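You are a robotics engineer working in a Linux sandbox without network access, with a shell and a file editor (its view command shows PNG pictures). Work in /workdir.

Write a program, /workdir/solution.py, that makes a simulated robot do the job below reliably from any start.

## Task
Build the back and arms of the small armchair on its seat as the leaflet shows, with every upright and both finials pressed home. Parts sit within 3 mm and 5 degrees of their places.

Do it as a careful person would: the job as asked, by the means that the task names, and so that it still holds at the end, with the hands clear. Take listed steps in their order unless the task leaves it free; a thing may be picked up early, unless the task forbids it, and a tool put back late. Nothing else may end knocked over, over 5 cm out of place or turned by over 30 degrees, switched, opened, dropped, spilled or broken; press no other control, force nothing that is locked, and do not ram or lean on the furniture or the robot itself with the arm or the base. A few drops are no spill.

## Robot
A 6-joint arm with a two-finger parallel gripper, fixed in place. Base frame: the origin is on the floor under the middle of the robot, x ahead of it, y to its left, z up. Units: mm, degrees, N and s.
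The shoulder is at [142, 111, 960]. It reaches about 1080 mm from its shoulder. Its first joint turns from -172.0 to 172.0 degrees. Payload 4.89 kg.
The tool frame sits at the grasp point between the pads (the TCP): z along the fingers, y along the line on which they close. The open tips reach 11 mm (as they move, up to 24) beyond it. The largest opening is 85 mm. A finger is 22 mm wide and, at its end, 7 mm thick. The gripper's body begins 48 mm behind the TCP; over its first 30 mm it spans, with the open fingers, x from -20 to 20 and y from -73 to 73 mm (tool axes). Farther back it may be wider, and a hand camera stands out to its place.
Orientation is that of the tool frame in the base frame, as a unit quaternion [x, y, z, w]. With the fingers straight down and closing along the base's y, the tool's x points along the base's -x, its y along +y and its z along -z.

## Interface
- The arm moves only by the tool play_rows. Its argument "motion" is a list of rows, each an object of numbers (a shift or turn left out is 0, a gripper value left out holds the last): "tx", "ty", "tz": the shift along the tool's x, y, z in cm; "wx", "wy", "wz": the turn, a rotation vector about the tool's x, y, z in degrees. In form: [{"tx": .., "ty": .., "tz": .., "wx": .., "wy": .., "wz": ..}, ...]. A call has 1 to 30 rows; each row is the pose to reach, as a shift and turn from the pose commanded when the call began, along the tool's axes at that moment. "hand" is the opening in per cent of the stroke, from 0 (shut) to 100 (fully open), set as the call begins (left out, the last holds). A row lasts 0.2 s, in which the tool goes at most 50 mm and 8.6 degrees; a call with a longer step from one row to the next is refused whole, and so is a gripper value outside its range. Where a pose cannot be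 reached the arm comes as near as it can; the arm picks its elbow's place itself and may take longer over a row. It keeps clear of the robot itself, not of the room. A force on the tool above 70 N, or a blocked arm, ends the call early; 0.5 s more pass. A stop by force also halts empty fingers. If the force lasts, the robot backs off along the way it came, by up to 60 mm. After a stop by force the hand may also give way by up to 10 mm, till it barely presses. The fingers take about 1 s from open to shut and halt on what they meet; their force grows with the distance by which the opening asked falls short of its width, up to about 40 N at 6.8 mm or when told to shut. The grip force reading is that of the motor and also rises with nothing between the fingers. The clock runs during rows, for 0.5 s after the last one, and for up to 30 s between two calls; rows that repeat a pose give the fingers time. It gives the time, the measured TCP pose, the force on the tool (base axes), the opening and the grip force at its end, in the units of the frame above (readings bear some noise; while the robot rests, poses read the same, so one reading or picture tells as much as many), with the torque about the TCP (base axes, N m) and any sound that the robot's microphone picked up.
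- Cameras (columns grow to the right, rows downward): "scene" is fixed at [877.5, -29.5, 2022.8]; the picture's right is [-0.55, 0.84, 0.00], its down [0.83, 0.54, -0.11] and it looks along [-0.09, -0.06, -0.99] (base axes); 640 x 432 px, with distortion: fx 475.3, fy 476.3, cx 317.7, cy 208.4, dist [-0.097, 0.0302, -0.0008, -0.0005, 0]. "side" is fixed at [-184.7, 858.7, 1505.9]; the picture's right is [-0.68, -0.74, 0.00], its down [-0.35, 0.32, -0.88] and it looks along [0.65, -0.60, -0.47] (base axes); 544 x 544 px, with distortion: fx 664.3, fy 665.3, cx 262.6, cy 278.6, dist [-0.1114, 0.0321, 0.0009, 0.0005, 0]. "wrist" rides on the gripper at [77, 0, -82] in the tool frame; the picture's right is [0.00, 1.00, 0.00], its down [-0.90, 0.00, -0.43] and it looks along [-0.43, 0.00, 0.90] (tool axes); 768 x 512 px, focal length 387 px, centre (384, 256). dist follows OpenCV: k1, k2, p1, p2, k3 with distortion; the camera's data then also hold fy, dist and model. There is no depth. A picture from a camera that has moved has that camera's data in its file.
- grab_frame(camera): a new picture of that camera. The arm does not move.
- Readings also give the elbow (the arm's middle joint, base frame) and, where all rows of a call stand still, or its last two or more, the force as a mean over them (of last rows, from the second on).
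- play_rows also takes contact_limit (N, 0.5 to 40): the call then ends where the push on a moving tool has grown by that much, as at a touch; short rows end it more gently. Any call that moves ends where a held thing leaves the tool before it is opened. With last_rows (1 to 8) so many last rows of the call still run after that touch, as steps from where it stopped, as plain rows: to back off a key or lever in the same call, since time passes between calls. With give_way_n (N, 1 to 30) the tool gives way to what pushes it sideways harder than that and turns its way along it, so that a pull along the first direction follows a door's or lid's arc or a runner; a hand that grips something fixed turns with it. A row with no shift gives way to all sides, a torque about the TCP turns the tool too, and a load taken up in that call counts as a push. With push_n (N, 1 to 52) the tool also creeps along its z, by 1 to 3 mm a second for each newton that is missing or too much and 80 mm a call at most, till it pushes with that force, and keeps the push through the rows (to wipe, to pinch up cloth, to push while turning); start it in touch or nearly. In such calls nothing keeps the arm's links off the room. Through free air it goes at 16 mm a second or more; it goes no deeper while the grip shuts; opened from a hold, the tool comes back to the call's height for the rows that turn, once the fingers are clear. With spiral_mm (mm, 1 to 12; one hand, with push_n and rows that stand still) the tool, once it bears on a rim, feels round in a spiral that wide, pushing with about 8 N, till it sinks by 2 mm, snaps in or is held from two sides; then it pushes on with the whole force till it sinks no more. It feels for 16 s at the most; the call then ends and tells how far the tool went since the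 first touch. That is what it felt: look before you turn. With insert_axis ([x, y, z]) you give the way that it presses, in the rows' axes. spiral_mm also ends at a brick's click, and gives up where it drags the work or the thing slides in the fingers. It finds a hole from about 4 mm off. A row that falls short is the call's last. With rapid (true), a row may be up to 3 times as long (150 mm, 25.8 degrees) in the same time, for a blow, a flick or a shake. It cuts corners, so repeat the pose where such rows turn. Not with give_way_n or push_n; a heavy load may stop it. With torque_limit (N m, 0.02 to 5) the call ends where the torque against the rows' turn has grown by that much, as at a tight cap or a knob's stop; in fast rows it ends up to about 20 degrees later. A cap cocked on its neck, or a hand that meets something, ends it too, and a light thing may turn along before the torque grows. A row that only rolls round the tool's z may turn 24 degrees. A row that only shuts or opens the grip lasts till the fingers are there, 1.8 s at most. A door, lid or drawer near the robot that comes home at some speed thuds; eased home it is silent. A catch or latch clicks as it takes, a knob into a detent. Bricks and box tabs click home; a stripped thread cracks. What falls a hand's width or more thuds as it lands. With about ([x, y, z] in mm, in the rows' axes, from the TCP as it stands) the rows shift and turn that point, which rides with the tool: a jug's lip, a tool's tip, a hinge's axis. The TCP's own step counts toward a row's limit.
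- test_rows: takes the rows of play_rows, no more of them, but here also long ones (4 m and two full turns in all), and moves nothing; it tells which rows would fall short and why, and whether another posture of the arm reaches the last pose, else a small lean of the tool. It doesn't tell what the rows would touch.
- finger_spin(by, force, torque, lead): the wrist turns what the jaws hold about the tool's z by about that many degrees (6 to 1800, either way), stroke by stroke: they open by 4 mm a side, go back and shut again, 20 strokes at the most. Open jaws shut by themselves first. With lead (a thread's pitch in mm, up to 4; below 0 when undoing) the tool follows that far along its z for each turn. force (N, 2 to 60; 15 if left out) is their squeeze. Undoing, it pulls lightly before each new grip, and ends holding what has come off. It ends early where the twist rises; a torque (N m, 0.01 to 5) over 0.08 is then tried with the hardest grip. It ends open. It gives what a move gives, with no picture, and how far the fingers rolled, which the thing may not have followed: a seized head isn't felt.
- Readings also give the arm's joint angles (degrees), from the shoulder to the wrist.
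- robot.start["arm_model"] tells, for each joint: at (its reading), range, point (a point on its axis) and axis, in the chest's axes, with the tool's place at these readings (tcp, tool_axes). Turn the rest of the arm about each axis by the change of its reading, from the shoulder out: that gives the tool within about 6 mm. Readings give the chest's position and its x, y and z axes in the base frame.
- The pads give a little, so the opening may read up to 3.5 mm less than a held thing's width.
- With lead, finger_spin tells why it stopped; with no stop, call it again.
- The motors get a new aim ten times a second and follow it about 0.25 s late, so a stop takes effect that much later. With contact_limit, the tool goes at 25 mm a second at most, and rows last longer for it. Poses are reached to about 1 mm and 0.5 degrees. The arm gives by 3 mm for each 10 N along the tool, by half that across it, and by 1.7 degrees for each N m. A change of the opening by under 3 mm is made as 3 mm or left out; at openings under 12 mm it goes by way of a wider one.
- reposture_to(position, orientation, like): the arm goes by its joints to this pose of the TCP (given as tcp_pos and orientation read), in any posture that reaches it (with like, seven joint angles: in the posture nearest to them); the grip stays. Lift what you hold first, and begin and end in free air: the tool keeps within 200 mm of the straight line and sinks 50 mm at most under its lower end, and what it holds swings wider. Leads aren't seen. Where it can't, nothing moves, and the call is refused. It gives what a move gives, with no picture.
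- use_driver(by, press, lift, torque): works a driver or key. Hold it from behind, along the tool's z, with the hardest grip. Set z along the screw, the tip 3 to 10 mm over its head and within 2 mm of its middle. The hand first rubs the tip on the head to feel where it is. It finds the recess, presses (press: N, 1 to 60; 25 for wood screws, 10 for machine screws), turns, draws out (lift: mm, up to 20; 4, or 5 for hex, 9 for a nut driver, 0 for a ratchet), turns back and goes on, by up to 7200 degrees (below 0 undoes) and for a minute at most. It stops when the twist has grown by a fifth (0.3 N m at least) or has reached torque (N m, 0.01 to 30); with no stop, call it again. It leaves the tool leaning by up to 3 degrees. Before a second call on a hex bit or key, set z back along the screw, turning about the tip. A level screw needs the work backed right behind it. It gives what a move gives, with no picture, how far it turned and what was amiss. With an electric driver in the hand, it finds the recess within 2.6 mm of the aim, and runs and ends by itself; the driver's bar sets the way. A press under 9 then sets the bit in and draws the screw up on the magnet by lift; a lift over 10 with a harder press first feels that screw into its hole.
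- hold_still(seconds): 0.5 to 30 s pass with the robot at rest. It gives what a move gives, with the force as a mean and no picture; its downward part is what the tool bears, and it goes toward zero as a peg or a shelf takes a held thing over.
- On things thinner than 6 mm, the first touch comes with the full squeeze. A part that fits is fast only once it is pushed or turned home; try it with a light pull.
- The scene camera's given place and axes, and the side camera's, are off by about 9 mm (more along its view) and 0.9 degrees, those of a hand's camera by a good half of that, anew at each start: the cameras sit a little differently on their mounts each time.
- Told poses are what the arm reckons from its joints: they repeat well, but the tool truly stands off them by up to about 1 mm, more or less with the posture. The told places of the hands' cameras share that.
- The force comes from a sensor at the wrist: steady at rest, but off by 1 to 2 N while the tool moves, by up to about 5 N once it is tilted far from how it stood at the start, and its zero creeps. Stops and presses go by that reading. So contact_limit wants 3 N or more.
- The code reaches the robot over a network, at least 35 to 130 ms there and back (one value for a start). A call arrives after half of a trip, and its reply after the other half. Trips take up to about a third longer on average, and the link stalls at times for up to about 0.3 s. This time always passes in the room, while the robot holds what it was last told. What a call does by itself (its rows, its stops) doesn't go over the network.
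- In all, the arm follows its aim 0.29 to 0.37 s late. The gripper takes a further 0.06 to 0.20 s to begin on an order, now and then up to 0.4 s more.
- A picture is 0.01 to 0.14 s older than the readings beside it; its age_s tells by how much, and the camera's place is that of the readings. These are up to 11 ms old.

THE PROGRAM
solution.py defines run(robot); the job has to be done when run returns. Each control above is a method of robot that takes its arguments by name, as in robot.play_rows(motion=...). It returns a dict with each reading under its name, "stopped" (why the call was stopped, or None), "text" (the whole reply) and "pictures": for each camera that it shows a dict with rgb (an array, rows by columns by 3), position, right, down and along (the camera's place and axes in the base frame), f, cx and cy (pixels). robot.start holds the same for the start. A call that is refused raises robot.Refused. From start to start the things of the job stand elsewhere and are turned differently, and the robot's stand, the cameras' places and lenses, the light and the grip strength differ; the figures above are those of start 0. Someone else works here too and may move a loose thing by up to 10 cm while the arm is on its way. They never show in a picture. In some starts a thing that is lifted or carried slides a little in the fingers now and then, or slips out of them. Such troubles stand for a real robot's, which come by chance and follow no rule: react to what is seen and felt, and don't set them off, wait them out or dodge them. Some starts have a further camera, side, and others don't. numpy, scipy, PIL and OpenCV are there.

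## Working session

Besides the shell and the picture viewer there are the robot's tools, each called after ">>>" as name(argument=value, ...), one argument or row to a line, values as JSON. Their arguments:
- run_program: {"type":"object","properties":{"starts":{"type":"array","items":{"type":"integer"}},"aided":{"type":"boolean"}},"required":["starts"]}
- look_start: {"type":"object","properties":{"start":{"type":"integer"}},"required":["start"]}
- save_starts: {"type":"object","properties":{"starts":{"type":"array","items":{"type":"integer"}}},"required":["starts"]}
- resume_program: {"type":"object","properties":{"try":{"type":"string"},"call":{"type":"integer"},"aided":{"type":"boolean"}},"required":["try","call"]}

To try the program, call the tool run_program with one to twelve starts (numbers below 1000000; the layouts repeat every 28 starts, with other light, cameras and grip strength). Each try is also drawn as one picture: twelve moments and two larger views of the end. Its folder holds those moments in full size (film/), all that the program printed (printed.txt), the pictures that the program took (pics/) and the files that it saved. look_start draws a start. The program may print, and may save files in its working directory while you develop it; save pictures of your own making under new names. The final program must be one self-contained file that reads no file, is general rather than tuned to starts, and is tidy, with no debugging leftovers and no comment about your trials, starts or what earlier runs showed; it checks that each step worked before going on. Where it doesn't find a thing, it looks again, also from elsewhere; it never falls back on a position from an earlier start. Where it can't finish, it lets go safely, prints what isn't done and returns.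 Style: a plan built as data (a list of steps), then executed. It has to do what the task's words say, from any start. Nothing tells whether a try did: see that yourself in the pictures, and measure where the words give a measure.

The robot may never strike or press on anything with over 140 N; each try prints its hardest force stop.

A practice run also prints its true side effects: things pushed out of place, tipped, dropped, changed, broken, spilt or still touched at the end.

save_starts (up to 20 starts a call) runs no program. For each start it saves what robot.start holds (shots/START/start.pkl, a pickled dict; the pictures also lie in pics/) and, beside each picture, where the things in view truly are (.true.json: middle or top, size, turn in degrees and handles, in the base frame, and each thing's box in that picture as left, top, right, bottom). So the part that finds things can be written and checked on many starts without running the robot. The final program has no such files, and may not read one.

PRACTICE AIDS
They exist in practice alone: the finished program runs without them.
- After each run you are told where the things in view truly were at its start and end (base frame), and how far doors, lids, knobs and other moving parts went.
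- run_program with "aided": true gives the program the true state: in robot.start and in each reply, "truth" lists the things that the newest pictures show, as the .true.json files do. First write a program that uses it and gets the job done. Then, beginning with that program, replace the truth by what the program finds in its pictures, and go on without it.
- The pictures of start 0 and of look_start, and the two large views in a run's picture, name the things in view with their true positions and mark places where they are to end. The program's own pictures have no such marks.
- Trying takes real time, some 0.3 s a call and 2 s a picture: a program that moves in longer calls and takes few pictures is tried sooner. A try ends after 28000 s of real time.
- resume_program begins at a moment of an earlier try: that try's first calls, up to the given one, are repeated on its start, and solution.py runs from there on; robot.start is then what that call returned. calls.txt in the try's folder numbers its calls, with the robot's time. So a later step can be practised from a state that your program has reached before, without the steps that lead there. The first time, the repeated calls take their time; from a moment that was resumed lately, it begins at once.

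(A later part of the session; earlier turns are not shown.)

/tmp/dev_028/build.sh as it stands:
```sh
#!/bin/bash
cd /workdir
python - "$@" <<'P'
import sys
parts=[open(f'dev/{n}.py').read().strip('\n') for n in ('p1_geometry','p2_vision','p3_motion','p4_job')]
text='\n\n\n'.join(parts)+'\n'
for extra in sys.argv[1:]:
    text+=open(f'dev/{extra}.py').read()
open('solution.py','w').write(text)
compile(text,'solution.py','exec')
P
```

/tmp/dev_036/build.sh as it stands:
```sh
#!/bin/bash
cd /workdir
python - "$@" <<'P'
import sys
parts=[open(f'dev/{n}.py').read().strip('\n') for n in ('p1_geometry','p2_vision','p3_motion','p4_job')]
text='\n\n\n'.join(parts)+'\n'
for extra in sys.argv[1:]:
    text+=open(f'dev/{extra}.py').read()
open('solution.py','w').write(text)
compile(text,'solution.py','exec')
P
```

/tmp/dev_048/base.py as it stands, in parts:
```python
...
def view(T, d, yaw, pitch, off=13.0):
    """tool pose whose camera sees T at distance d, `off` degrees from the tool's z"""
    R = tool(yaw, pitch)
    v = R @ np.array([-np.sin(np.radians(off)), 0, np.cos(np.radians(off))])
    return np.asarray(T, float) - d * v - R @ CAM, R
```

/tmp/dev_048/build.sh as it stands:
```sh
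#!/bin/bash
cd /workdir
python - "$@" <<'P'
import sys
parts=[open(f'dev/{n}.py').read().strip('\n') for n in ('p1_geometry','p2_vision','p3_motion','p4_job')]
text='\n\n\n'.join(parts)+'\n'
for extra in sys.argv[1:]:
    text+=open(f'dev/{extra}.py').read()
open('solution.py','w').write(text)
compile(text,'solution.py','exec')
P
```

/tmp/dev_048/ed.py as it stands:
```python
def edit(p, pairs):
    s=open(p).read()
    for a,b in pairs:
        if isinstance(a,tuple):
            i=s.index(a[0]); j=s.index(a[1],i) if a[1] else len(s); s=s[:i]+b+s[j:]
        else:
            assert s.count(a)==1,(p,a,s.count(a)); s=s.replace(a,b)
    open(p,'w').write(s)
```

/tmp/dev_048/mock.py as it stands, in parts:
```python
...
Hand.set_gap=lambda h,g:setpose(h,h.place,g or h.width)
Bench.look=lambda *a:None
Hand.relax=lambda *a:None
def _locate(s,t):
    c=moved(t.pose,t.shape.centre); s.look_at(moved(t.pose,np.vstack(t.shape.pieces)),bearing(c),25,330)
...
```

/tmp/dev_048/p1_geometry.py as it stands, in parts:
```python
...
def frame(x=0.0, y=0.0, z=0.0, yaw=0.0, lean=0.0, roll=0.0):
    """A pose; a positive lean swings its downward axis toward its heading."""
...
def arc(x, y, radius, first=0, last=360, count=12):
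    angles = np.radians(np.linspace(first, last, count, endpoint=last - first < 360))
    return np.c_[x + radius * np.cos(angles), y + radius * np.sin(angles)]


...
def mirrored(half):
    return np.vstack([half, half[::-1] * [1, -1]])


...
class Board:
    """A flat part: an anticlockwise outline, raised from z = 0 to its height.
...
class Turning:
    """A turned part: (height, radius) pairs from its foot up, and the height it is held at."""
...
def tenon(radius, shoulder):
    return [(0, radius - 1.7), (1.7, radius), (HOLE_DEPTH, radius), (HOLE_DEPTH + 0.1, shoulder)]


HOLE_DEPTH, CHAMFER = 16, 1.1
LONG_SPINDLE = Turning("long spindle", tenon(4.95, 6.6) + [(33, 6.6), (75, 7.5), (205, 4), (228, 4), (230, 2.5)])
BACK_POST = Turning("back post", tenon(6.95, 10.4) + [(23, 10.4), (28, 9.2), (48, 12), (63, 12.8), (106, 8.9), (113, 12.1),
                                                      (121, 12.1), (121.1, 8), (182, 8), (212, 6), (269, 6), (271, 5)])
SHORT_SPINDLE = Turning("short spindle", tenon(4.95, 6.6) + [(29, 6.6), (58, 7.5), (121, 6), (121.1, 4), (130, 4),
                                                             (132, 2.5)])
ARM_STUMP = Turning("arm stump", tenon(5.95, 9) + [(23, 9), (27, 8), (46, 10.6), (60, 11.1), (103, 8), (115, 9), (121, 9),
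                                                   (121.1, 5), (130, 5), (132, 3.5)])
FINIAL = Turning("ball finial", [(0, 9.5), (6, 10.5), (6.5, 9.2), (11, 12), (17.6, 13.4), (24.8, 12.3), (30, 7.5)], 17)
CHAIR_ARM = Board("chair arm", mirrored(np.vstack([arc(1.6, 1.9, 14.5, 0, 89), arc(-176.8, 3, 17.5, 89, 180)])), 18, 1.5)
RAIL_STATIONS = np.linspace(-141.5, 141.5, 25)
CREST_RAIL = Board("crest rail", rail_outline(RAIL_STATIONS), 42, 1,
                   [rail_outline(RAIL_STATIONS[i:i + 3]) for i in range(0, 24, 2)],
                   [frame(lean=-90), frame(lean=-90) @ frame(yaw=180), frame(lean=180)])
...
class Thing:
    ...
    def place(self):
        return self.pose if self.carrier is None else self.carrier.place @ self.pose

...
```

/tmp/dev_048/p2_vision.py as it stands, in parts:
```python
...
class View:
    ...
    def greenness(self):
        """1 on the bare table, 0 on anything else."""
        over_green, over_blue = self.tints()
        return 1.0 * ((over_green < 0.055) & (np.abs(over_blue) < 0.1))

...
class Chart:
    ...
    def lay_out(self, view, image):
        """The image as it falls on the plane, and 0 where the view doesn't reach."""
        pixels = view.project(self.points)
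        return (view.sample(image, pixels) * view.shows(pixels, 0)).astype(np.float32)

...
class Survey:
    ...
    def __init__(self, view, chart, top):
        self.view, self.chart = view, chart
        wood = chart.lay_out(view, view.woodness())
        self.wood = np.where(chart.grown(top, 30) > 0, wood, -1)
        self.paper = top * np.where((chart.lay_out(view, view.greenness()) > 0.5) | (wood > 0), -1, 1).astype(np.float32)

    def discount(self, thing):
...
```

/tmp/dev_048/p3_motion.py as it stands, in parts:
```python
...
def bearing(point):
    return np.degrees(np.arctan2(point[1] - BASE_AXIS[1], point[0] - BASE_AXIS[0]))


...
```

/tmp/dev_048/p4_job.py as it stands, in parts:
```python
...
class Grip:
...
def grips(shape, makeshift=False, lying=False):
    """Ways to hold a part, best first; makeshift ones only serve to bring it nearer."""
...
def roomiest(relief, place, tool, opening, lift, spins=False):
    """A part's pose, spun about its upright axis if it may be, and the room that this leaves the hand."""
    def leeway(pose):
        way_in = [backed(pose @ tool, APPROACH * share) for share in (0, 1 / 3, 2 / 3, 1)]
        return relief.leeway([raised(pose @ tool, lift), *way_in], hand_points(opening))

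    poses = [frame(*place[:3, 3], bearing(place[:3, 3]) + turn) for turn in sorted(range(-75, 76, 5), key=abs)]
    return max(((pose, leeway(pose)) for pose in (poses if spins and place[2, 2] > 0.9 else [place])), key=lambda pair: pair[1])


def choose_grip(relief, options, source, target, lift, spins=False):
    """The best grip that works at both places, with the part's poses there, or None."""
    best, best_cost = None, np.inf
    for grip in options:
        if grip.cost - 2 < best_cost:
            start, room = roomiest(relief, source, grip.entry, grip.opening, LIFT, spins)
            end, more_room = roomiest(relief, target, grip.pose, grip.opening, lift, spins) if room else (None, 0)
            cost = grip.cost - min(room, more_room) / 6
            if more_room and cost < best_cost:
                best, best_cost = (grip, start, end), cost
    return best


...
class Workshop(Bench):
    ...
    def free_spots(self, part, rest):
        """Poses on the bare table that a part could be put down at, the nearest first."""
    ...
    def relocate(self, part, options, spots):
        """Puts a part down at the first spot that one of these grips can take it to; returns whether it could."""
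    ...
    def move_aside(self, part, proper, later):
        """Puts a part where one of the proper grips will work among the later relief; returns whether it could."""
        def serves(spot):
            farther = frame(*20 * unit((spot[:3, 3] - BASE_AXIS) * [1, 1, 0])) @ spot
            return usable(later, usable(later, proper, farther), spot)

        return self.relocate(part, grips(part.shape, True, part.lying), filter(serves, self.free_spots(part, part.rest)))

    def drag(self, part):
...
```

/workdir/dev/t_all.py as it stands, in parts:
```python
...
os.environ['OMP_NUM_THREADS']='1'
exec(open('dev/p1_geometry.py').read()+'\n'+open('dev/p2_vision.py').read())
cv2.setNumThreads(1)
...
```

```bash
cd /workdir && python - <<'P'
import sys; sys.path.insert(0,'dev')
from ed import edit
edit('dev/p1_geometry.py',[
(('LONG_SPINDLE = Turning(','RAIL_STATIONS ='),
'''LONG_SPINDLE = Turning("long spindle", tenon(4.95, 6.6) + [(33, 6.6), (75, 7.5), (205, 4), (228, 4), (230, 2.5)])
BACK_POST = Turning("back post", tenon(6.95, 10.4) + [
    (23, 10.4), (28, 9.2), (48, 12), (63, 12.8), (106, 8.9), (113, 12.1), (121, 12.1),
    (121.1, 8), (182, 8), (212, 6), (269, 6), (271, 5)])
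SHORT_SPINDLE = Turning("short spindle", tenon(4.95, 6.6) + [
    (29, 6.6), (58, 7.5), (121, 6), (121.1, 4), (130, 4), (132, 2.5)])
ARM_STUMP = Turning("arm stump", tenon(5.95, 9) + [
    (23, 9), (27, 8), (46, 10.6), (60, 11.1), (103, 8), (115, 9), (121, 9), (121.1, 5), (130, 5), (132, 3.5)])
FINIAL = Turning("ball finial", [(0, 9.5), (6, 10.5), (6.5, 9.2), (11, 12), (17.6, 13.4), (24.8, 12.3), (30, 7.5)], 17)
ARM_OUTLINE = mirrored(np.vstack([arc(1.6, 1.9, 14.5, 0, 89), arc(-176.8, 3, 17.5, 89, 180)]))
CHAIR_ARM = Board("chair arm", ARM_OUTLINE, 18, 1.5)
'''),
])
edit('dev/p2_vision.py',[
('''        self.paper = top * np.where((chart.lay_out(view, view.greenness()) > 0.5) | (wood > 0), -1, 1).astype(np.float32)
''','''        bare = chart.lay_out(view, view.greenness()) > 0.5
        self.paper = top * np.where(bare | (wood > 0), -1, 1).astype(np.float32)
''')])
edit('dev/p4_job.py',[
(('''    poses = [frame(*place[:3, 3], bearing''','''def choose_grip'''),
'''    poses = [place]
    if spins and place[2, 2] > 0.9:
        poses = [frame(*place[:3, 3], bearing(place[:3, 3]) + turn) for turn in sorted(range(-75, 76, 5), key=abs)]
    return max(((pose, leeway(pose)) for pose in poses), key=lambda pair: pair[1])


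'''),
('''        return self.relocate(part, grips(part.shape, True, part.lying), filter(serves, self.free_spots(part, part.rest)))
''','''        spots = filter(serves, self.free_spots(part, part.rest))
        return self.relocate(part, grips(part.shape, True, part.lying), spots)
'''),
])
edit('dev/mock.py',[('Bench.look=lambda *a:None\n','Bench.look=lambda *a:None\nturned_as_seen=lambda v,p:p\n')])
P
dev/build.sh; seq 0 27 | xargs -P2 -n7 python dev/mock.py 2>&1 | cut -c1-250 | sed 's/12\/12//g'
```

```text
7 [896. -47.]  12/9 12/6 12/9 12/6 12/9      9(-100,0,-0,0)/12 12(-100,0,-0,0)/12 12(-30,-96,-0,8)->[760. 360.] 12(33,96,-30,0)/9 12(30)/12 12(30)/12 t=21/8
8 [ 793. -102.]  12/6 12/3 12/9 12/6 12/9    9/12  12(-100,0,-0,0)/12 12(-100,0,-0,0)/12 12(0,-90,-0,0)/9 12(30)/9 12(30)/9 t=11/2
0 [899. -42.]  12/6 12/6 12/6 12/9 12/9      12(-100,0,-0,0)/12 DRAG55 DRAG55 12(-100,0,-0,0)/12 12(0,-90,-0,0)->[760. 440.] 12(43,98,-30,0)/9 12(30)/9 12(30)/9 t=39/27
9 [802.   1.]   12/6         12(-100,0,-0,0)/12 12(-100,0,-0,0)/12 12(0,-90,-0,0)/9 12(30)/12 12(30)/12 t=10/1
1 [797. -53.]   12/6 12/9 12/6       3(-102,0,10,0)/12 12(-105,0,20,0)/12 12(0,-90,-0,0)/9 12(30)/12 12(30)/12 t=9/1
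10 [ 796. -153.]  12/6 12/9 12/6  12/9    9/12  12(-100,0,-0,0)/12 12(-100,0,-0,0)/12 12(0,90,-0,0)/6 6(30)/9 12(30)/12 t=9/2
2 [845.   1.]  12/6 12/6 12/6 12/6 12/9      12(-100,0,-0,0)/12 12(-100,0,-0,0)/12 12(2,-90,15,0)/9 12(30)/12 12(30)/12 t=8/1
3 hidden
4 [847. -52.] 12(63,-78,30,-16)->[800. 320.]  12/9 12/6 12/9 12/6     9/12  12(-100,0,-0,0)/12 12(-100,0,-0,0)/12 12(0,-90,-0,0)/6 12(30)/12 12(30)/12 t=14/4
11 [ 899. -150.]  12/9 12/3 12/6 12/6 12/9      12(-105,0,20,0)/12 DRAG55 DRAG55 DRAG55 12(-100,0,-0,0)/12 12(0,90,-0,0)->[800. 280.] 12(13,92,-30,0)/12 12(30)/12 12(30)/12 t=23/10
5 [801.  51.]   12/6  12/9       12(-100,0,-0,0)/12 12(-100,0,-0,0)/12 12(0,90,-0,0)/9 12(30)/9 12(30)/12 t=8/1
12 [ 853. -101.]  12/6 12/6 12/6 12/9 12/9      3(-100,0,-0,0)/12 12(-100,0,-0,0)/12 12(-2,-90,-15,0)/9 12(30)/12 12(30)/12 t=9/1
6 [ 800. -103.] 12(-41,180,15,0)->[ 600. -520.]  12/6 12/9 12/9  12/9      12(-100,0,-0,0)/12 12(-100,0,-0,0)/12 12(0,-90,-0,0)/9 12(30)/12 12(30)/12 t=10/3
13 [845.  45.]  12/9 12/9         6(-100,0,-0,0)/12 12(-102,0,10,0)/12 12(0,90,-0,0)/9 12(30)/12 12(30)/12 t=10/2
14 [ 798. -101.]  12/6  12/6  12/9      6(-100,0,-0,0)/12 12(-100,0,-0,0)/12 12(0,-90,-0,0)/9 12(30)/12 12(30)/12 t=9/1
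15 [857. -11.]  12/6 12/9 12/6  12/9    9/12  12(-100,0,-0,0)/12 6(-100,0,-0,0)/12 12(0,-90,-0,0)/9 9(30)/12 12(30)/12 t=9/1
21 [ 896. -100.] 12(-38,0,-30,0)->[680. 240.]  12/6 12/9 12/6  12/9      12(-100,0,-0,0)/12 3(-130,0,20,0)/12 12(0,-90,-0,0)->[760. 320.] 12(42,-82,15,0)/9 12(30)/12 12(30)/12 t=23/14
16 [ 898. -150.] 12(-3,90,30,0)->[720. 320.]  12/6 12/6 12/6 12/9 12/9      DRAG55 12(-108,0,-15,0)/9 12(-105,0,20,0)/12 12(13,92,-30,0)/12 12(30)/9 12(30)/12 t=10/3
17 [ 850. -100.]  12/9 12/9 12/9  12/9      9(-102,0,10,0)/12 12(-102,0,10,0)/12 12(0,-90,-0,0)/9 12(30)/12 12(30)/12 t=10/2
22 [ 897. -100.] 12(-89,0,-30,0)->[ 680. -440.]  12/9 12/6 12/9 12/6 12/9      12(-100,0,-0,0)/12 3(-102,0,10,0)/12 12(0,90,-0,0)->[800. 320.] 12(13,92,-30,0)/12 12(30)/9 12(30)/9 t=14/5
23 [745. -50.]   12/6  12/6 12/9      12(-100,0,-0,0)/12 12(-100,0,-0,0)/12 12(0,-90,-0,0)/9 12(30)/12 12(30)/12 t=9/2
18 hidden
19 [845.  -3.]  12/9 12/6 12/6  12/9      3(-102,0,10,0)/12 12(-105,0,20,0)/12 12(0,90,-0,0)/9 12(30)/12 12(30)/12 t=10/1
20 hidden
24 [ 751. -146.]  12/9 12/6 12/9  12/9    9/12  12(-100,0,-0,0)/12 12(-108,0,-15,0)/9 12(0,-90,-0,0)/9 12(30)/12 12(30)/12 t=10/1
25 [804.  43.]  12/6 12/3 12/6 12/9 12/6    9/12  12(-100,0,-0,0)/12 12(-100,0,-0,0)/12 12(0,-90,-0,0)/9 12(30)/12 12(30)/12 t=10/2
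26 [850. -99.] 12(-91,180,15,0)->[ 640. -600.]   12/3  12/9 12/9    9/12  12(-100,0,-0,0)/12 12(-105,0,20,0)/12 12(0,-90,-0,0)/9 12(30)/9 12(30)/9 t=9/2
27 [799.  57.]   12/3  12/6       12(-100,0,-0,0)/12 12(-100,0,-0,0)/12 12(0,-90,-0,0)/9 12(30)/9 12(30)/9 t=9/2
```

```bash
cd /workdir && mkdir -p /tmp/old && ln -sfn /tmp/dev_036 /tmp/old/dev && ln -sfn /workdir/shots /tmp/old/shots && cd /tmp/old && (python dev/mock.py 0 11 16 21 7 2>&1 | cut -c1-250 | sed 's/12\/12//g'); cd /workdir; dev/build.sh tail
```

```text
0 [899. -42.]  12/6 12/6 12/6 12/9 12/9      12(-100,0,-0,0)/12 DRAG55 DRAG55 12(-100,0,-0,0)/12 12(0,-90,-0,0)->[760. 440.] 12(43,98,-30,0)/9 12(30)/9 12(30)/9 t=36/25
11 [ 899. -150.]  12/9 12/3 12/6 12/6 12/9      12(-105,0,20,0)/12 DRAG55 DRAG55 DRAG55 12(-100,0,-0,0)/12 12(0,90,-0,0)->[800. 280.] 12(13,92,-30,0)/12 12(30)/12 12(30)/12 t=22/12
16 [ 898. -150.] 12(-3,90,30,0)->[720. 320.]  12/6 12/6 12/6 12/9 12/9      DRAG55 12(-108,0,-15,0)/9 12(-105,0,20,0)/12 12(13,92,-30,0)/12 12(30)/9 12(30)/12 t=11/4
21 [ 896. -100.] 12(-38,0,-30,0)->[680. 240.]  12/6 12/9 12/6  12/9      12(-100,0,-0,0)/12 3(-130,0,20,0)/12 12(0,-90,-0,0)->[760. 320.] 12(42,98,-15,0)/9 12(30)/12 12(30)/12 t=31/20
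7 [896. -47.]  12/9 12/6 12/9 12/6 12/9      9(-100,0,-0,0)/12 12(-100,0,-0,0)/12 12(-30,-96,-0,8)->[760. 360.] 12(33,96,-30,0)/9 12(30)/12 12(30)/12 t=19/6
```

>>> run_program(
  starts=[84,95,100,105,91,88,106,110,87,102,104,109],
  aided=true,
)

```text
start 84: the program ran to its end; ended at 1629 s after 910 calls; force stops 0; side effects: none; picture: runs/049_start84/film.png
truly, at the start (base frame, mm): chair arm middle [840.0, -426.0, 749.0], turned -90.0 degrees; chair arm middle [857.0, -582.0, 749.0], turned -28.0 degrees; curved crest rail middle [788.0, 427.0, 761.0], turned 154.0 degrees; back post middle [856.0, 288.0, 883.0], turned -83.0 degrees; back post middle [863.0, 232.0, 883.0], turned -83.0 degrees; long spindle middle [800.0, 281.0, 863.0], turned -83.0 degrees; long spindle middle [807.0, 226.0, 863.0], turned -83.0 degrees; long spindle middle [745.0, 275.0, 863.0], turned -83.0 degrees; long spindle middle [751.0, 219.0, 863.0], turned -83.0 degrees; long spindle middle [692.0, 240.0, 863.0], turned -83.0 degrees; arm stump middle [846.0, -279.0, 814.0], turned -96.0 degrees; arm stump middle [840.0, -335.0, 814.0], turned -96.0 degrees; short spindle middle [790.0, -274.0, 814.0], turned -96.0 degrees; short spindle middle [784.0, -329.0, 814.0], turned -96.0 degrees; ball finial middle [734.0, -268.0, 791.0], turned -96.0 degrees; ball finial middle [729.0, -324.0, 791.0], turned -96.0 degrees
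truly, at the end (base frame, mm): chair arm middle [809.0, -171.0, 876.0], turned -90.0 degrees; chair arm middle [809.0, 70.0, 876.0], turned -90.0 degrees; curved crest rail middle [763.0, 438.0, 761.0], turned 32.0 degrees; back post middle [898.0, 70.0, 882.0], turned -139.0 degrees; back post middle [899.0, -170.0, 882.0], turned -116.0 degrees; long spindle middle [914.0, 25.0, 861.0], turned -159.0 degrees; long spindle middle [914.0, -126.0, 861.0], turned -99.0 degrees; long spindle middle [922.0, -12.0, 861.0], turned -111.0 degrees; long spindle middle [922.0, -88.0, 861.0], turned -47.0 degrees; long spindle middle [925.0, -50.0, 861.0], turned -108.0 degrees; arm stump middle [733.0, -170.0, 812.0], turned -90.0 degrees; arm stump middle [732.0, 70.0, 812.0], turned -97.0 degrees; short spindle middle [816.0, -170.0, 812.0], turned -88.0 degrees; short spindle middle [815.0, 70.0, 812.0], turned -67.0 degrees; ball finial middle [734.0, -267.0, 791.0], turned -96.0 degrees; ball finial middle [729.0, -323.0, 791.0], turned -96.0 degrees
-0.8 -1.1 -0.3] M0.12 gap 21.6 41.9   
[905] TROUBLE there is no free way for the hand in way_to<travel<put_down<set_back
[906]    shift<withdraw<run {'contact_limit': 5} [726.7 433.8 777.9] F [-0.7 -1.7  3.3] M0.08 gap 21.6 41.5 stopped in row 20: touch  
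[907]    set_gap<let_go<withdraw {'hand': 37.6} [726.7 433.8 777.9] F [-0.7 -1.2  2.9] M0.03 gap 31.6 0.1   
.                                                                                                                                                                                                                                                                                                                                                                                                                                                                                                                                                                                                                                                                                                                            
.                                                                                                                                                                                                                                                                                                                                                                                                                                                                                                                                                                                                                                                                                                                            
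.                                                                                                                                                                                                                                                                                                                                                                                                                                                                                                                                                                                                                                                                                                                            
calls 910 real 1439 cpu 105

start 95: the program ran to its end; ended at 1975 s after 1053 calls; force stops 0; side effects: none; picture: runs/049_start95/film.png
truly, at the start (base frame, mm): chair arm middle [857.0, -545.0, 749.0], turned -91.0 degrees; chair arm middle [875.0, -677.0, 749.0], turned -47.0 degrees; curved crest rail middle [910.0, 290.0, 761.0], turned 175.0 degrees; back post middle [870.0, 149.0, 883.0], turned -89.0 degrees; back post middle [871.0, 93.0, 883.0], turned -89.0 degrees; long spindle middle [814.0, 148.0, 863.0], turned -89.0 degrees; long spindle middle [815.0, 92.0, 863.0], turned -89.0 degrees; long spindle middle [758.0, 146.0, 863.0], turned -89.0 degrees; long spindle middle [759.0, 90.0, 863.0], turned -89.0 degrees; long spindle middle [703.0, 117.0, 863.0], turned -89.0 degrees; arm stump middle [849.0, -372.0, 814.0], turned -79.0 degrees; arm stump middle [859.0, -427.0, 814.0], turned -79.0 degrees; short spindle middle [794.0, -383.0, 814.0], turned -79.0 degrees; short spindle middle [804.0, -438.0, 814.0], turned -79.0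 degrees; ball finial middle [739.0, -393.0, 791.0], turned -79.0 degrees; ball finial middle [749.0, -448.0, 791.0], turned -79.0 degrees
truly, at the end (base frame, mm): chair arm middle [808.0, -271.0, 877.0], turned -90.0 degrees; chair arm middle [809.0, -31.0, 876.0], turned -90.0 degrees; curved crest rail middle [905.0, -151.0, 983.0], turned -90.0 degrees; back post middle [898.0, -31.0, 882.0], turned -138.0 degrees; back post middle [898.0, -271.0, 882.0], turned -117.0 degrees; long spindle middle [914.0, -75.0, 861.0], turned -145.0 degrees; long spindle middle [913.0, -227.0, 861.0], turned -101.0 degrees; long spindle middle [921.0, -113.0, 861.0], turned -109.0 degrees; long spindle middle [921.0, -189.0, 861.0], turned -39.0 degrees; long spindle middle [924.0, -151.0, 861.0], turned -113.0 degrees; arm stump middle [732.0, -270.0, 812.0], turned -86.0 degrees; arm stump middle [732.0, -30.0, 812.0], turned -104.0 degrees; short spindle middle [815.0, -271.0, 813.0], turned -71.0 degrees; short spindle middle [815.0, -30.0, 812.0], turned -50.0 degrees; ball finial middle [898.0, -271.0, 1020.0], turned -70.0 degrees; ball finial middle [898.0, -31.0, 1020.0], turned -48.0 degrees
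ift<press<tamp  [ 893.6  -26.8 1059.4] F [-2.6  1.2 14.7] M0.21 gap 0.0 30.7  snap 
[1049]    shift<relax<press  [ 893.7  -26.8 1059.6] F [-0.4  0.9  5.8] M0.22 gap 0.0 30.4   
[1050]    shift<relax<press  [ 893.8  -26.9 1059.8] F [-0.3  0.8  2.5] M0.25 gap 0.0 30.6   
[1051]    shift<tamp<press_in  [ 893.7  -26.6 1103.7] F [-1.4  0.8 -0.4] M0.24 gap 0.0 31.1   
.                                                                                                                                                                                                                                                                                                                                                                                                                                                                                                                                                                                                                                                                                                                            
.                                                                                                                                                                                                                                                                                                                                                                                                                                                                                                                                                                                                                                                                                                                            
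.                                                                                                                                                                                                                                                                                                                                                                                                                                                                                                                                                                                                                                                                                                                            
calls 1053 real 1771 cpu 113

start 100: the program ran to its end; ended at 1808 s after 990 calls; force stops 0; side effects: none; picture: runs/049_start100/film.png
truly, at the start (base frame, mm): chair arm middle [866.0, -533.0, 749.0], turned -88.0 degrees; chair arm middle [747.0, -677.0, 749.0], turned -39.0 degrees; curved crest rail middle [814.0, 292.0, 761.0], turned -176.0 degrees; back post middle [899.0, 128.0, 883.0], turned -94.0 degrees; back post middle [895.0, 72.0, 883.0], turned -94.0 degrees; long spindle middle [843.0, 132.0, 863.0], turned -94.0 degrees; long spindle middle [839.0, 77.0, 863.0], turned -94.0 degrees; long spindle middle [787.0, 137.0, 863.0], turned -94.0 degrees; long spindle middle [783.0, 81.0, 863.0], turned -94.0 degrees; long spindle middle [729.0, 113.0, 863.0], turned -94.0 degrees; arm stump middle [813.0, -352.0, 814.0], turned -70.0 degrees; arm stump middle [832.0, -405.0, 814.0], turned -70.0 degrees; short spindle middle [760.0, -372.0, 814.0], turned -70.0 degrees; short spindle middle [780.0, -424.0, 814.0], turned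 -70.0 degrees; ball finial middle [708.0, -392.0, 791.0], turned -70.0 degrees; ball finial middle [727.0, -444.0, 791.0], turned -70.0 degrees
truly, at the end (base frame, mm): chair arm middle [809.0, -30.0, 876.0], turned -90.0 degrees; chair arm middle [809.0, -270.0, 877.0], turned -90.0 degrees; curved crest rail middle [905.0, -150.0, 983.0], turned -90.0 degrees; back post middle [898.0, -30.0, 882.0], turned -135.0 degrees; back post middle [898.0, -270.0, 882.0], turned -112.0 degrees; long spindle middle [913.0, -74.0, 861.0], turned -109.0 degrees; long spindle middle [913.0, -226.0, 861.0], turned -105.0 degrees; long spindle middle [921.0, -112.0, 861.0], turned -113.0 degrees; long spindle middle [921.0, -188.0, 861.0], turned -93.0 degrees; long spindle middle [924.0, -150.0, 861.0], turned -114.0 degrees; arm stump middle [732.0, -270.0, 813.0], turned -76.0 degrees; arm stump middle [732.0, -30.0, 812.0], turned -45.0 degrees; short spindle middle [815.0, -270.0, 813.0], turned -62.0 degrees; short spindle middle [815.0, -30.0, 812.0], turned -42.0 degrees; ball finial middle [898.0, -270.0, 1020.0], turned -58.0 degrees; ball finial middle [898.0, -30.0, 1020.0], turned -55.0 degrees
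[ 891.4  -28.2 1033.9] F [ 1.6  0.1 16.1] M0.13 gap 26.9 29.8  snap 
[985]    shift<relax<press  [ 892.1  -28.7 1034.1] F [ 0.8 -0.2  6.9] M0.09 gap 26.9 30.2   
[986]    shift<relax<press  [ 892.2  -28.7 1034.1] F [-0.5  0.1  2.1] M0.08 gap 26.9 29.4   
[987]    set_gap<let_go<press_in {'hand': 45.9} [ 892.2  -28.7 1034.2] F [-0.9  0.3  1.5] M0.04 gap 38.8 0.1   
.                                                                                                                                                                                                                                                                                                                                                                                                                                                                                                                                                                                                                                                                                                                            
.                                                                                                                                                                                                                                                                                                                                                                                                                                                                                                                                                                                                                                                                                                                            
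.                                                                                                                                                                                                                                                                                                                                                                                                                                                                                                                                                                                                                                                                                                                            
calls 990 real 1606 cpu 77

start 105: the program ran to its end; ended at 1944 s after 995 calls; force stops 0; side effects: none; picture: runs/049_start105/film.png
truly, at the start (base frame, mm): chair arm middle [777.0, -458.0, 749.0], turned -90.0 degrees; chair arm middle [884.0, -642.0, 749.0], turned 89.0 degrees; curved crest rail middle [888.0, 337.0, 761.0], turned -149.0 degrees; back post middle [951.0, 191.0, 883.0], turned -91.0 degrees; back post middle [950.0, 135.0, 883.0], turned -91.0 degrees; long spindle middle [895.0, 192.0, 863.0], turned -91.0 degrees; long spindle middle [894.0, 136.0, 863.0], turned -91.0 degrees; long spindle middle [839.0, 193.0, 863.0], turned -91.0 degrees; long spindle middle [838.0, 137.0, 863.0], turned -91.0 degrees; long spindle middle [783.0, 166.0, 863.0], turned -91.0 degrees; arm stump middle [873.0, -319.0, 814.0], turned -84.0 degrees; arm stump middle [879.0, -374.0, 814.0], turned -84.0 degrees; short spindle middle [817.0, -324.0, 814.0], turned -84.0 degrees; short spindle middle [823.0, -380.0, 814.0], turned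 -84.0 degrees; ball finial middle [762.0, -330.0, 791.0], turned -84.0 degrees; ball finial middle [768.0, -386.0, 791.0], turned -84.0 degrees
truly, at the end (base frame, mm): chair arm middle [809.0, -220.0, 876.0], turned -90.0 degrees; chair arm middle [809.0, 20.0, 876.0], turned -90.0 degrees; curved crest rail middle [905.0, -100.0, 983.0], turned -90.0 degrees; back post middle [898.0, 20.0, 882.0], turned -137.0 degrees; back post middle [898.0, -220.0, 882.0], turned -115.0 degrees; long spindle middle [914.0, -24.0, 861.0], turned -166.0 degrees; long spindle middle [914.0, -176.0, 861.0], turned -103.0 degrees; long spindle middle [922.0, -62.0, 861.0], turned -159.0 degrees; long spindle middle [922.0, -138.0, 862.0], turned -98.0 degrees; long spindle middle [924.0, -100.0, 861.0], turned -111.0 degrees; arm stump middle [732.0, -220.0, 812.0], turned -95.0 degrees; arm stump middle [732.0, 20.0, 812.0], turned -103.0 degrees; short spindle middle [815.0, -220.0, 812.0], turned -77.0 degrees; short spindle middle [815.0, 20.0, 812.0], turned -55.0 degrees; ball finial middle [898.0, -220.0, 1020.0], turned -116.0 degrees; ball finial middle [898.0, 20.0, 1020.0], turned -62.0 degrees
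s_in  [ 891.6   20.6 1031.2] F [ 0.5  0.9 19. ] M0.13 gap 26.9 23.5  snap 
[990]    shift<relax<press  [ 891.7   20.6 1031.2] F [0.6 0.7 9.8] M0.21 gap 26.9 23.6   
[991]    shift<relax<press  [ 891.7   20.6 1031.3] F [0.6 0.7 5.5] M0.20 gap 26.9 23.9   
[992]    set_gap<let_go<press_in {'hand': 45.9} [ 891.9   20.6 1030.6] F [-0.1  0.5  3. ] M0.24 gap 39.3 0.2   
.                                                                                                                                                                                                                                                                                                                                                                                                                                                                                                                                                                                                                                                                                                                            
.                                                                                                                                                                                                                                                                                                                                                                                                                                                                                                                                                                                                                                                                                                                            
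.                                                                                                                                                                                                                                                                                                                                                                                                                                                                                                                                                                                                                                                                                                                            
calls 995 real 1702 cpu 95

start 91: the program ran to its end; ended at 1682 s after 959 calls; force stops 0; side effects: none; picture: runs/049_start91/film.png
truly, at the start (base frame, mm): chair arm middle [791.0, -418.0, 749.0], turned -90.0 degrees; chair arm middle [791.0, -499.0, 749.0], turned -86.0 degrees; curved crest rail middle [916.0, 348.0, 761.0], turned -176.0 degrees; back post middle [885.0, 219.0, 883.0], turned -92.0 degrees; back post middle [883.0, 163.0, 883.0], turned -92.0 degrees; long spindle middle [829.0, 222.0, 863.0], turned -92.0 degrees; long spindle middle [827.0, 166.0, 863.0], turned -92.0 degrees; long spindle middle [773.0, 224.0, 863.0], turned -92.0 degrees; long spindle middle [771.0, 168.0, 863.0], turned -92.0 degrees; long spindle middle [716.0, 198.0, 863.0], turned -92.0 degrees; arm stump middle [918.0, -288.0, 814.0], turned -95.0 degrees; arm stump middle [913.0, -344.0, 814.0], turned -95.0 degrees; short spindle middle [862.0, -283.0, 814.0], turned -95.0 degrees; short spindle middle [858.0, -339.0, 814.0], turned -95.0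 degrees; ball finial middle [807.0, -279.0, 791.0], turned -95.0 degrees; ball finial middle [802.0, -335.0, 791.0], turned -95.0 degrees
truly, at the end (base frame, mm): chair arm middle [808.0, -170.0, 876.0], turned -90.0 degrees; chair arm middle [809.0, 70.0, 876.0], turned -90.0 degrees; curved crest rail middle [905.0, -51.0, 983.0], turned -90.0 degrees; back post middle [898.0, 69.0, 882.0], turned -142.0 degrees; back post middle [897.0, -171.0, 882.0], turned -110.0 degrees; long spindle middle [913.0, 25.0, 861.0], turned -106.0 degrees; long spindle middle [913.0, -127.0, 861.0], turned -58.0 degrees; long spindle middle [921.0, -13.0, 861.0], turned -110.0 degrees; long spindle middle [921.0, -89.0, 861.0], turned -47.0 degrees; long spindle middle [923.0, -51.0, 861.0], turned -112.0 degrees; arm stump middle [731.0, -170.0, 812.0], turned -90.0 degrees; arm stump middle [732.0, 70.0, 812.0], turned -98.0 degrees; short spindle middle [814.0, -170.0, 812.0], turned -88.0 degrees; short spindle middle [815.0, 70.0, 812.0], turned -67.0 degrees; ball finial middle [897.0, -171.0, 1020.0], turned -101.0 degrees; ball finial middle [898.0, 69.0, 1020.0], turned -67.0 degrees
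[ 891.3   68.8 1033.6] F [-0.4  1.2 14.7] M0.37 gap 26.5 43.7  snap 
[954]    shift<relax<press  [ 891.5   68.8 1033.7] F [-1.4  0.3  5.1] M0.34 gap 26.5 43.9   
[955]    shift<relax<press  [ 891.6   68.7 1033.7] F [-1.4  0.4  2.5] M0.32 gap 26.5 43.6   
[956]    set_gap<let_go<press_in {'hand': 45.9} [ 891.5   68.7 1032.5] F [-2.1  0.8  0.4] M0.25 gap 39.2 0.1   
.                                                                                                                                                                                                                                                                                                                                                                                                                                                                                                                                                                                                                                                                                                                            
.                                                                                                                                                                                                                                                                                                                                                                                                                                                                                                                                                                                                                                                                                                                            
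.                                                                                                                                                                                                                                                                                                                                                                                                                                                                                                                                                                                                                                                                                                                            
calls 959 real 1581 cpu 97

start 88: the program ran to its end; ended at 1795 s after 1027 calls; force stops 0; side effects: none; picture: runs/049_start88/film.png
truly, at the start (base frame, mm): chair arm middle [819.0, -434.0, 749.0], turned -90.0 degrees; chair arm middle [790.0, -559.0, 749.0], turned -126.0 degrees; curved crest rail middle [986.0, 66.0, 761.0], turned 93.0 degrees; back post middle [841.0, 228.0, 883.0], turned -92.0 degrees; back post middle [839.0, 172.0, 883.0], turned -92.0 degrees; long spindle middle [785.0, 230.0, 863.0], turned -92.0 degrees; long spindle middle [783.0, 174.0, 863.0], turned -92.0 degrees; long spindle middle [729.0, 232.0, 863.0], turned -92.0 degrees; long spindle middle [727.0, 176.0, 863.0], turned -92.0 degrees; long spindle middle [672.0, 206.0, 863.0], turned -92.0 degrees; arm stump middle [924.0, -286.0, 814.0], turned -92.0 degrees; arm stump middle [922.0, -342.0, 814.0], turned -92.0 degrees; short spindle middle [868.0, -285.0, 814.0], turned -92.0 degrees; short spindle middle [866.0, -341.0, 814.0], turned -92.0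 degrees; ball finial middle [812.0, -283.0, 791.0], turned -92.0 degrees; ball finial middle [811.0, -339.0, 791.0], turned -92.0 degrees
truly, at the end (base frame, mm): chair arm middle [759.0, -170.0, 876.0], turned -90.0 degrees; chair arm middle [759.0, 70.0, 876.0], turned -90.0 degrees; curved crest rail middle [856.0, -50.0, 983.0], turned -90.0 degrees; back post middle [848.0, 70.0, 882.0], turned -142.0 degrees; back post middle [848.0, -170.0, 882.0], turned -77.0 degrees; long spindle middle [864.0, 26.0, 861.0], turned -107.0 degrees; long spindle middle [864.0, -126.0, 861.0], turned -54.0 degrees; long spindle middle [872.0, -12.0, 861.0], turned -110.0 degrees; long spindle middle [872.0, -88.0, 861.0], turned -38.0 degrees; long spindle middle [874.0, -50.0, 861.0], turned -113.0 degrees; arm stump middle [682.0, -170.0, 812.0], turned -93.0 degrees; arm stump middle [682.0, 70.0, 812.0], turned -99.0 degrees; short spindle middle [765.0, -170.0, 812.0], turned -86.0 degrees; short spindle middle [765.0, 70.0, 812.0], turned -63.0 degrees; ball finial middle [848.0, 70.0, 1020.0], turned -89.0 degrees; ball finial middle [848.0, -170.0, 1020.0], turned -94.0 degrees
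.6   70.2 1032.8] F [-1.  -2.1 16.1] M0.07 gap 26.4 40.0  snap 
[1023]    shift<relax<press  [ 841.7   70.3 1032.9] F [-0.4 -1.8  5.5] M0.03 gap 26.4 40.1   
[1024]    shift<relax<press  [ 841.7   70.3 1032.9] F [ 0.3 -1.7  3.1] M0.05 gap 26.4 39.5   
[1025]    set_gap<let_go<press_in {'hand': 45.9} [ 841.9   70.5 1031.8] F [ 0.  -1.7  1.2] M0.23 gap 39.1 0.0   
.                                                                                                                                                                                                                                                                                                                                                                                                                                                                                                                                                                                                                                                                                                                            
.                                                                                                                                                                                                                                                                                                                                                                                                                                                                                                                                                                                                                                                                                                                            
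.                                                                                                                                                                                                                                                                                                                                                                                                                                                                                                                                                                                                                                                                                                                            
calls 1027 real 1630 cpu 102

start 106: the program ran to its end; ended at 1737 s after 902 calls; force stops 0; side effects: none; picture: runs/049_start106/film.png
truly, at the start (base frame, mm): chair arm middle [873.0, -450.0, 749.0], turned -94.0 degrees; chair arm middle [825.0, -574.0, 749.0], turned 111.0 degrees; curved crest rail middle [923.0, 296.0, 761.0], turned -167.0 degrees; back post middle [867.0, 187.0, 883.0], turned -89.0 degrees; back post middle [867.0, 131.0, 883.0], turned -89.0 degrees; long spindle middle [811.0, 187.0, 863.0], turned -89.0 degrees; long spindle middle [811.0, 131.0, 863.0], turned -89.0 degrees; long spindle middle [755.0, 186.0, 863.0], turned -89.0 degrees; long spindle middle [755.0, 130.0, 863.0], turned -89.0 degrees; long spindle middle [699.0, 157.0, 863.0], turned -89.0 degrees; arm stump middle [918.0, -310.0, 814.0], turned -84.0 degrees; arm stump middle [923.0, -366.0, 814.0], turned -84.0 degrees; short spindle middle [862.0, -316.0, 814.0], turned -84.0 degrees; short spindle middle [867.0, -371.0, 814.0], turned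 -84.0 degrees; ball finial middle [806.0, -321.0, 791.0], turned -84.0 degrees; ball finial middle [812.0, -377.0, 791.0], turned -84.0 degrees
truly, at the end (base frame, mm): chair arm middle [873.0, -450.0, 749.0], turned -94.0 degrees; chair arm middle [684.0, -323.0, 761.0], turned 176.0 degrees; curved crest rail middle [923.0, 296.0, 761.0], turned -167.0 degrees; back post middle [899.0, 20.0, 882.0], turned -137.0 degrees; back post middle [898.0, -220.0, 882.0], turned -114.0 degrees; long spindle middle [914.0, -24.0, 861.0], turned -105.0 degrees; long spindle middle [914.0, -176.0, 861.0], turned -47.0 degrees; long spindle middle [922.0, -62.0, 861.0], turned -110.0 degrees; long spindle middle [922.0, -138.0, 862.0], turned -46.0 degrees; long spindle middle [925.0, -100.0, 861.0], turned -112.0 degrees; arm stump middle [733.0, -220.0, 812.0], turned -93.0 degrees; arm stump middle [732.0, 20.0, 812.0], turned -101.0 degrees; short spindle middle [815.0, -220.0, 812.0], turned -81.0 degrees; short spindle middle [816.0, 20.0, 812.0], turned -58.0 degrees; ball finial middle [806.0, -321.0, 791.0], turned -84.0 degrees; ball finial middle [812.0, -377.0, 791.0], turned -84.0 degrees
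0.5 0.1   
[901] fit#78 confirm chair arm moved [ 0.6 -0.   0.   0.   0.   0. ] share 0.02 yaw -95.1 true-fit [-6.4  0.7 12.4] yaw 176.0 tilt 13
[901] TROUBLE the chair arm isn't where it was in confirm<take<fetch<thread
Stopped, as the chair arm isn't where it was. Not done: put on chair arm, put on chair arm, put on crest rail, press on finial, press on finial.
.                                                                                                                                                                                                                                                                                                                                                                                                                                                                                                                                                                                                                                                                                                                            
.                                                                                                                                                                                                                                                                                                                                                                                                                                                                                                                                                                                                                                                                                                                            
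.                                                                                                                                                                                                                                                                                                                                                                                                                                                                                                                                                                                                                                                                                                                            
calls 902 real 1479 cpu 136

start 110: the program ran to its end; ended at 1189 s after 579 calls; force stops 0; side effects: none; picture: runs/049_start110/film.png
truly, at the start (base frame, mm): chair arm middle [782.0, -461.0, 749.0], turned -89.0 degrees; chair arm middle [746.0, -609.0, 749.0], turned 38.0 degrees; curved crest rail middle [776.0, 350.0, 761.0], turned 156.0 degrees; back post middle [854.0, 170.0, 883.0], turned -91.0 degrees; back post middle [853.0, 114.0, 883.0], turned -91.0 degrees; long spindle middle [798.0, 171.0, 863.0], turned -91.0 degrees; long spindle middle [797.0, 115.0, 863.0], turned -91.0 degrees; long spindle middle [742.0, 172.0, 863.0], turned -91.0 degrees; long spindle middle [741.0, 116.0, 863.0], turned -91.0 degrees; long spindle middle [686.0, 145.0, 863.0], turned -91.0 degrees; arm stump middle [899.0, -329.0, 814.0], turned -92.0 degrees; arm stump middle [897.0, -385.0, 814.0], turned -92.0 degrees; short spindle middle [843.0, -327.0, 814.0], turned -92.0 degrees; short spindle middle [841.0, -383.0, 814.0], turned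 -92.0 degrees; ball finial middle [787.0, -325.0, 791.0], turned -92.0 degrees; ball finial middle [785.0, -381.0, 791.0], turned -92.0 degrees
truly, at the end (base frame, mm): chair arm middle [782.0, -461.0, 749.0], turned -89.0 degrees; chair arm middle [640.0, -560.0, 749.0], turned -164.0 degrees; curved crest rail middle [776.0, 350.0, 761.0], turned 156.0 degrees; back post middle [868.0, 52.0, 767.0], turned 72.0 degrees; back post middle [848.0, -220.0, 882.0], turned -75.0 degrees; long spindle middle [865.0, -25.0, 861.0], turned -151.0 degrees; long spindle middle [864.0, -175.0, 861.0], turned -51.0 degrees; long spindle middle [872.0, -62.0, 861.0], turned -115.0 degrees; long spindle middle [871.0, -138.0, 861.0], turned -36.0 degrees; long spindle middle [875.0, -100.0, 861.0], turned -112.0 degrees; arm stump middle [899.0, -329.0, 814.0], turned -92.0 degrees; arm stump middle [897.0, -385.0, 814.0], turned -92.0 degrees; short spindle middle [843.0, -327.0, 814.0], turned -92.0 degrees; short spindle middle [841.0, -383.0, 814.0], turned -92.0 degrees; ball finial middle [787.0, -325.0, 791.0], turned -92.0 degrees; ball finial middle [785.0, -381.0, 791.0], turned -92.0 degrees
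-fit [ 5.8  6.1 15.3] yaw 72.0 tilt 99
[577] TROUBLE the back post is out of reach in drag<fetch<press_in<carry_out
Stopped, as the back post is out of reach. Not done: press in back post, press in short spindle, press in short spindle, press in arm stump, press in arm stump, put on chair arm, put on chair arm, put on crest rail, press on finial, press on finial.
.                                                                                                                                                                                                                                                                                                                                                                                                                                                                                                                                                                                                                                                                                                                            
.                                                                                                                                                                                                                                                                                                                                                                                                                                                                                                                                                                                                                                                                                                                            
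.                                                                                                                                                                                                                                                                                                                                                                                                                                                                                                                                                                                                                                                                                                                            
calls 579 real 1022 cpu 129

start 87: the program ran to its end; ended at 1637 s after 945 calls; force stops 0; side effects: none; picture: runs/049_start87/film.png
truly, at the start (base frame, mm): chair arm middle [762.0, -448.0, 749.0], turned -101.0 degrees; chair arm middle [726.0, -608.0, 749.0], turned -71.0 degrees; curved crest rail middle [739.0, 421.0, 761.0], turned -29.0 degrees; back post middle [814.0, 276.0, 883.0], turned -79.0 degrees; back post middle [825.0, 222.0, 883.0], turned -79.0 degrees; long spindle middle [759.0, 266.0, 863.0], turned -79.0 degrees; long spindle middle [770.0, 211.0, 863.0], turned -79.0 degrees; long spindle middle [704.0, 255.0, 863.0], turned -79.0 degrees; long spindle middle [715.0, 200.0, 863.0], turned -79.0 degrees; long spindle middle [655.0, 216.0, 863.0], turned -79.0 degrees; arm stump middle [820.0, -261.0, 814.0], turned -76.0 degrees; arm stump middle [834.0, -315.0, 814.0], turned -76.0 degrees; short spindle middle [766.0, -275.0, 814.0], turned -76.0 degrees; short spindle middle [779.0, -329.0, 814.0], turned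 -76.0 degrees; ball finial middle [712.0, -288.0, 791.0], turned -76.0 degrees; ball finial middle [725.0, -342.0, 791.0], turned -76.0 degrees
truly, at the end (base frame, mm): chair arm middle [659.0, -170.0, 876.0], turned -90.0 degrees; chair arm middle [659.0, 70.0, 876.0], turned -90.0 degrees; curved crest rail middle [755.0, -50.0, 983.0], turned -90.0 degrees; back post middle [748.0, 70.0, 882.0], turned -138.0 degrees; back post middle [748.0, -170.0, 882.0], turned -79.0 degrees; long spindle middle [763.0, 26.0, 862.0], turned -163.0 degrees; long spindle middle [764.0, -126.0, 861.0], turned -40.0 degrees; long spindle middle [771.0, -12.0, 861.0], turned -157.0 degrees; long spindle middle [771.0, -88.0, 862.0], turned -27.0 degrees; long spindle middle [774.0, -50.0, 862.0], turned -104.0 degrees; arm stump middle [582.0, -170.0, 813.0], turned -100.0 degrees; arm stump middle [582.0, 70.0, 812.0], turned -117.0 degrees; short spindle middle [665.0, -170.0, 812.0], turned -70.0 degrees; short spindle middle [665.0, 70.0, 812.0], turned -43.0 degrees; ball finial middle [748.0, -170.0, 1020.0], turned -81.0 degrees; ball finial middle [748.0, 70.0, 1020.0], turned -62.0 degrees
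s_in  [ 742.1   71.1 1033.5] F [ 1.6 -0.4 16.8] M0.12 gap 26.4 26.0  snap 
[941]    shift<relax<press  [ 742.3   71.  1033.5] F [-0.   0.6  4.3] M0.15 gap 26.4 25.6   
[942]    shift<relax<press  [ 742.3   71.  1033.5] F [0.4 0.9 2.9] M0.20 gap 26.4 25.5   
[943]    set_gap<let_go<press_in {'hand': 45.9} [ 742.3   71.  1032.6] F [0.1 1.1 0.4] M0.10 gap 38.9 0.0   
.                                                                                                                                                                                                                                                                                                                                                                                                                                                                                                                                                                                                                                                                                                                            
.                                                                                                                                                                                                                                                                                                                                                                                                                                                                                                                                                                                                                                                                                                                            
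.                                                                                                                                                                                                                                                                                                                                                                                                                                                                                                                                                                                                                                                                                                                            
calls 945 real 1421 cpu 59

start 102: the program ran to its end; ended at 1514 s after 868 calls; force stops 0; side effects: none; picture: runs/049_start102/film.png
truly, at the start (base frame, mm): chair arm middle [785.0, -386.0, 749.0], turned -90.0 degrees; chair arm middle [746.0, -522.0, 749.0], turned 98.0 degrees; curved crest rail middle [693.0, 464.0, 761.0], turned 157.0 degrees; back post middle [773.0, 286.0, 883.0], turned -86.0 degrees; back post middle [777.0, 231.0, 883.0], turned -86.0 degrees; long spindle middle [717.0, 282.0, 863.0], turned -86.0 degrees; long spindle middle [721.0, 227.0, 863.0], turned -86.0 degrees; long spindle middle [661.0, 278.0, 863.0], turned -86.0 degrees; long spindle middle [665.0, 223.0, 863.0], turned -86.0 degrees; long spindle middle [607.0, 246.0, 863.0], turned -86.0 degrees; arm stump middle [733.0, -229.0, 814.0], turned -89.0 degrees; arm stump middle [734.0, -285.0, 814.0], turned -89.0 degrees; short spindle middle [677.0, -229.0, 814.0], turned -89.0 degrees; short spindle middle [678.0, -285.0, 814.0], turned -89.0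 degrees; ball finial middle [621.0, -230.0, 791.0], turned -89.0 degrees; ball finial middle [622.0, -286.0, 791.0], turned -89.0 degrees
truly, at the end (base frame, mm): chair arm middle [709.0, -120.0, 877.0], turned -90.0 degrees; chair arm middle [709.0, 120.0, 876.0], turned -90.0 degrees; curved crest rail middle [805.0, 0.0, 983.0], turned -90.0 degrees; back post middle [798.0, 120.0, 882.0], turned -137.0 degrees; back post middle [798.0, -120.0, 882.0], turned -113.0 degrees; long spindle middle [814.0, 76.0, 861.0], turned -108.0 degrees; long spindle middle [814.0, -76.0, 861.0], turned -105.0 degrees; long spindle middle [821.0, 38.0, 861.0], turned -117.0 degrees; long spindle middle [822.0, -38.0, 861.0], turned -99.0 degrees; long spindle middle [824.0, 0.0, 861.0], turned -109.0 degrees; arm stump middle [632.0, -120.0, 812.0], turned -84.0 degrees; arm stump middle [632.0, 120.0, 812.0], turned -34.0 degrees; short spindle middle [715.0, -120.0, 813.0], turned -82.0 degrees; short spindle middle [715.0, 120.0, 812.0], turned -59.0 degrees; ball finial middle [798.0, -120.0, 1020.0], turned -86.0 degrees; ball finial middle [798.0, 120.0, 1020.0], turned -53.0 degrees
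s_in  [ 791.1  118.4 1032.3] F [ 3.   1.3 13.4] M0.17 gap 26.9 30.6  snap 
[864]    shift<relax<press  [ 791.5  118.5 1032.4] F [2.4 1.  2.2] M0.16 gap 26.9 30.4   
[865]    shift<relax<press  [ 791.6  118.5 1032.4] F [2.  0.9 0.7] M0.18 gap 26.9 30.7   
[866]    set_gap<let_go<press_in {'hand': 45.9} [ 791.8  118.4 1032. ] F [ 0.8  0.7 -1.6] M0.09 gap 38.7 0.1   
.                                                                                                                                                                                                                                                                                                                                                                                                                                                                                                                                                                                                                                                                                                                            
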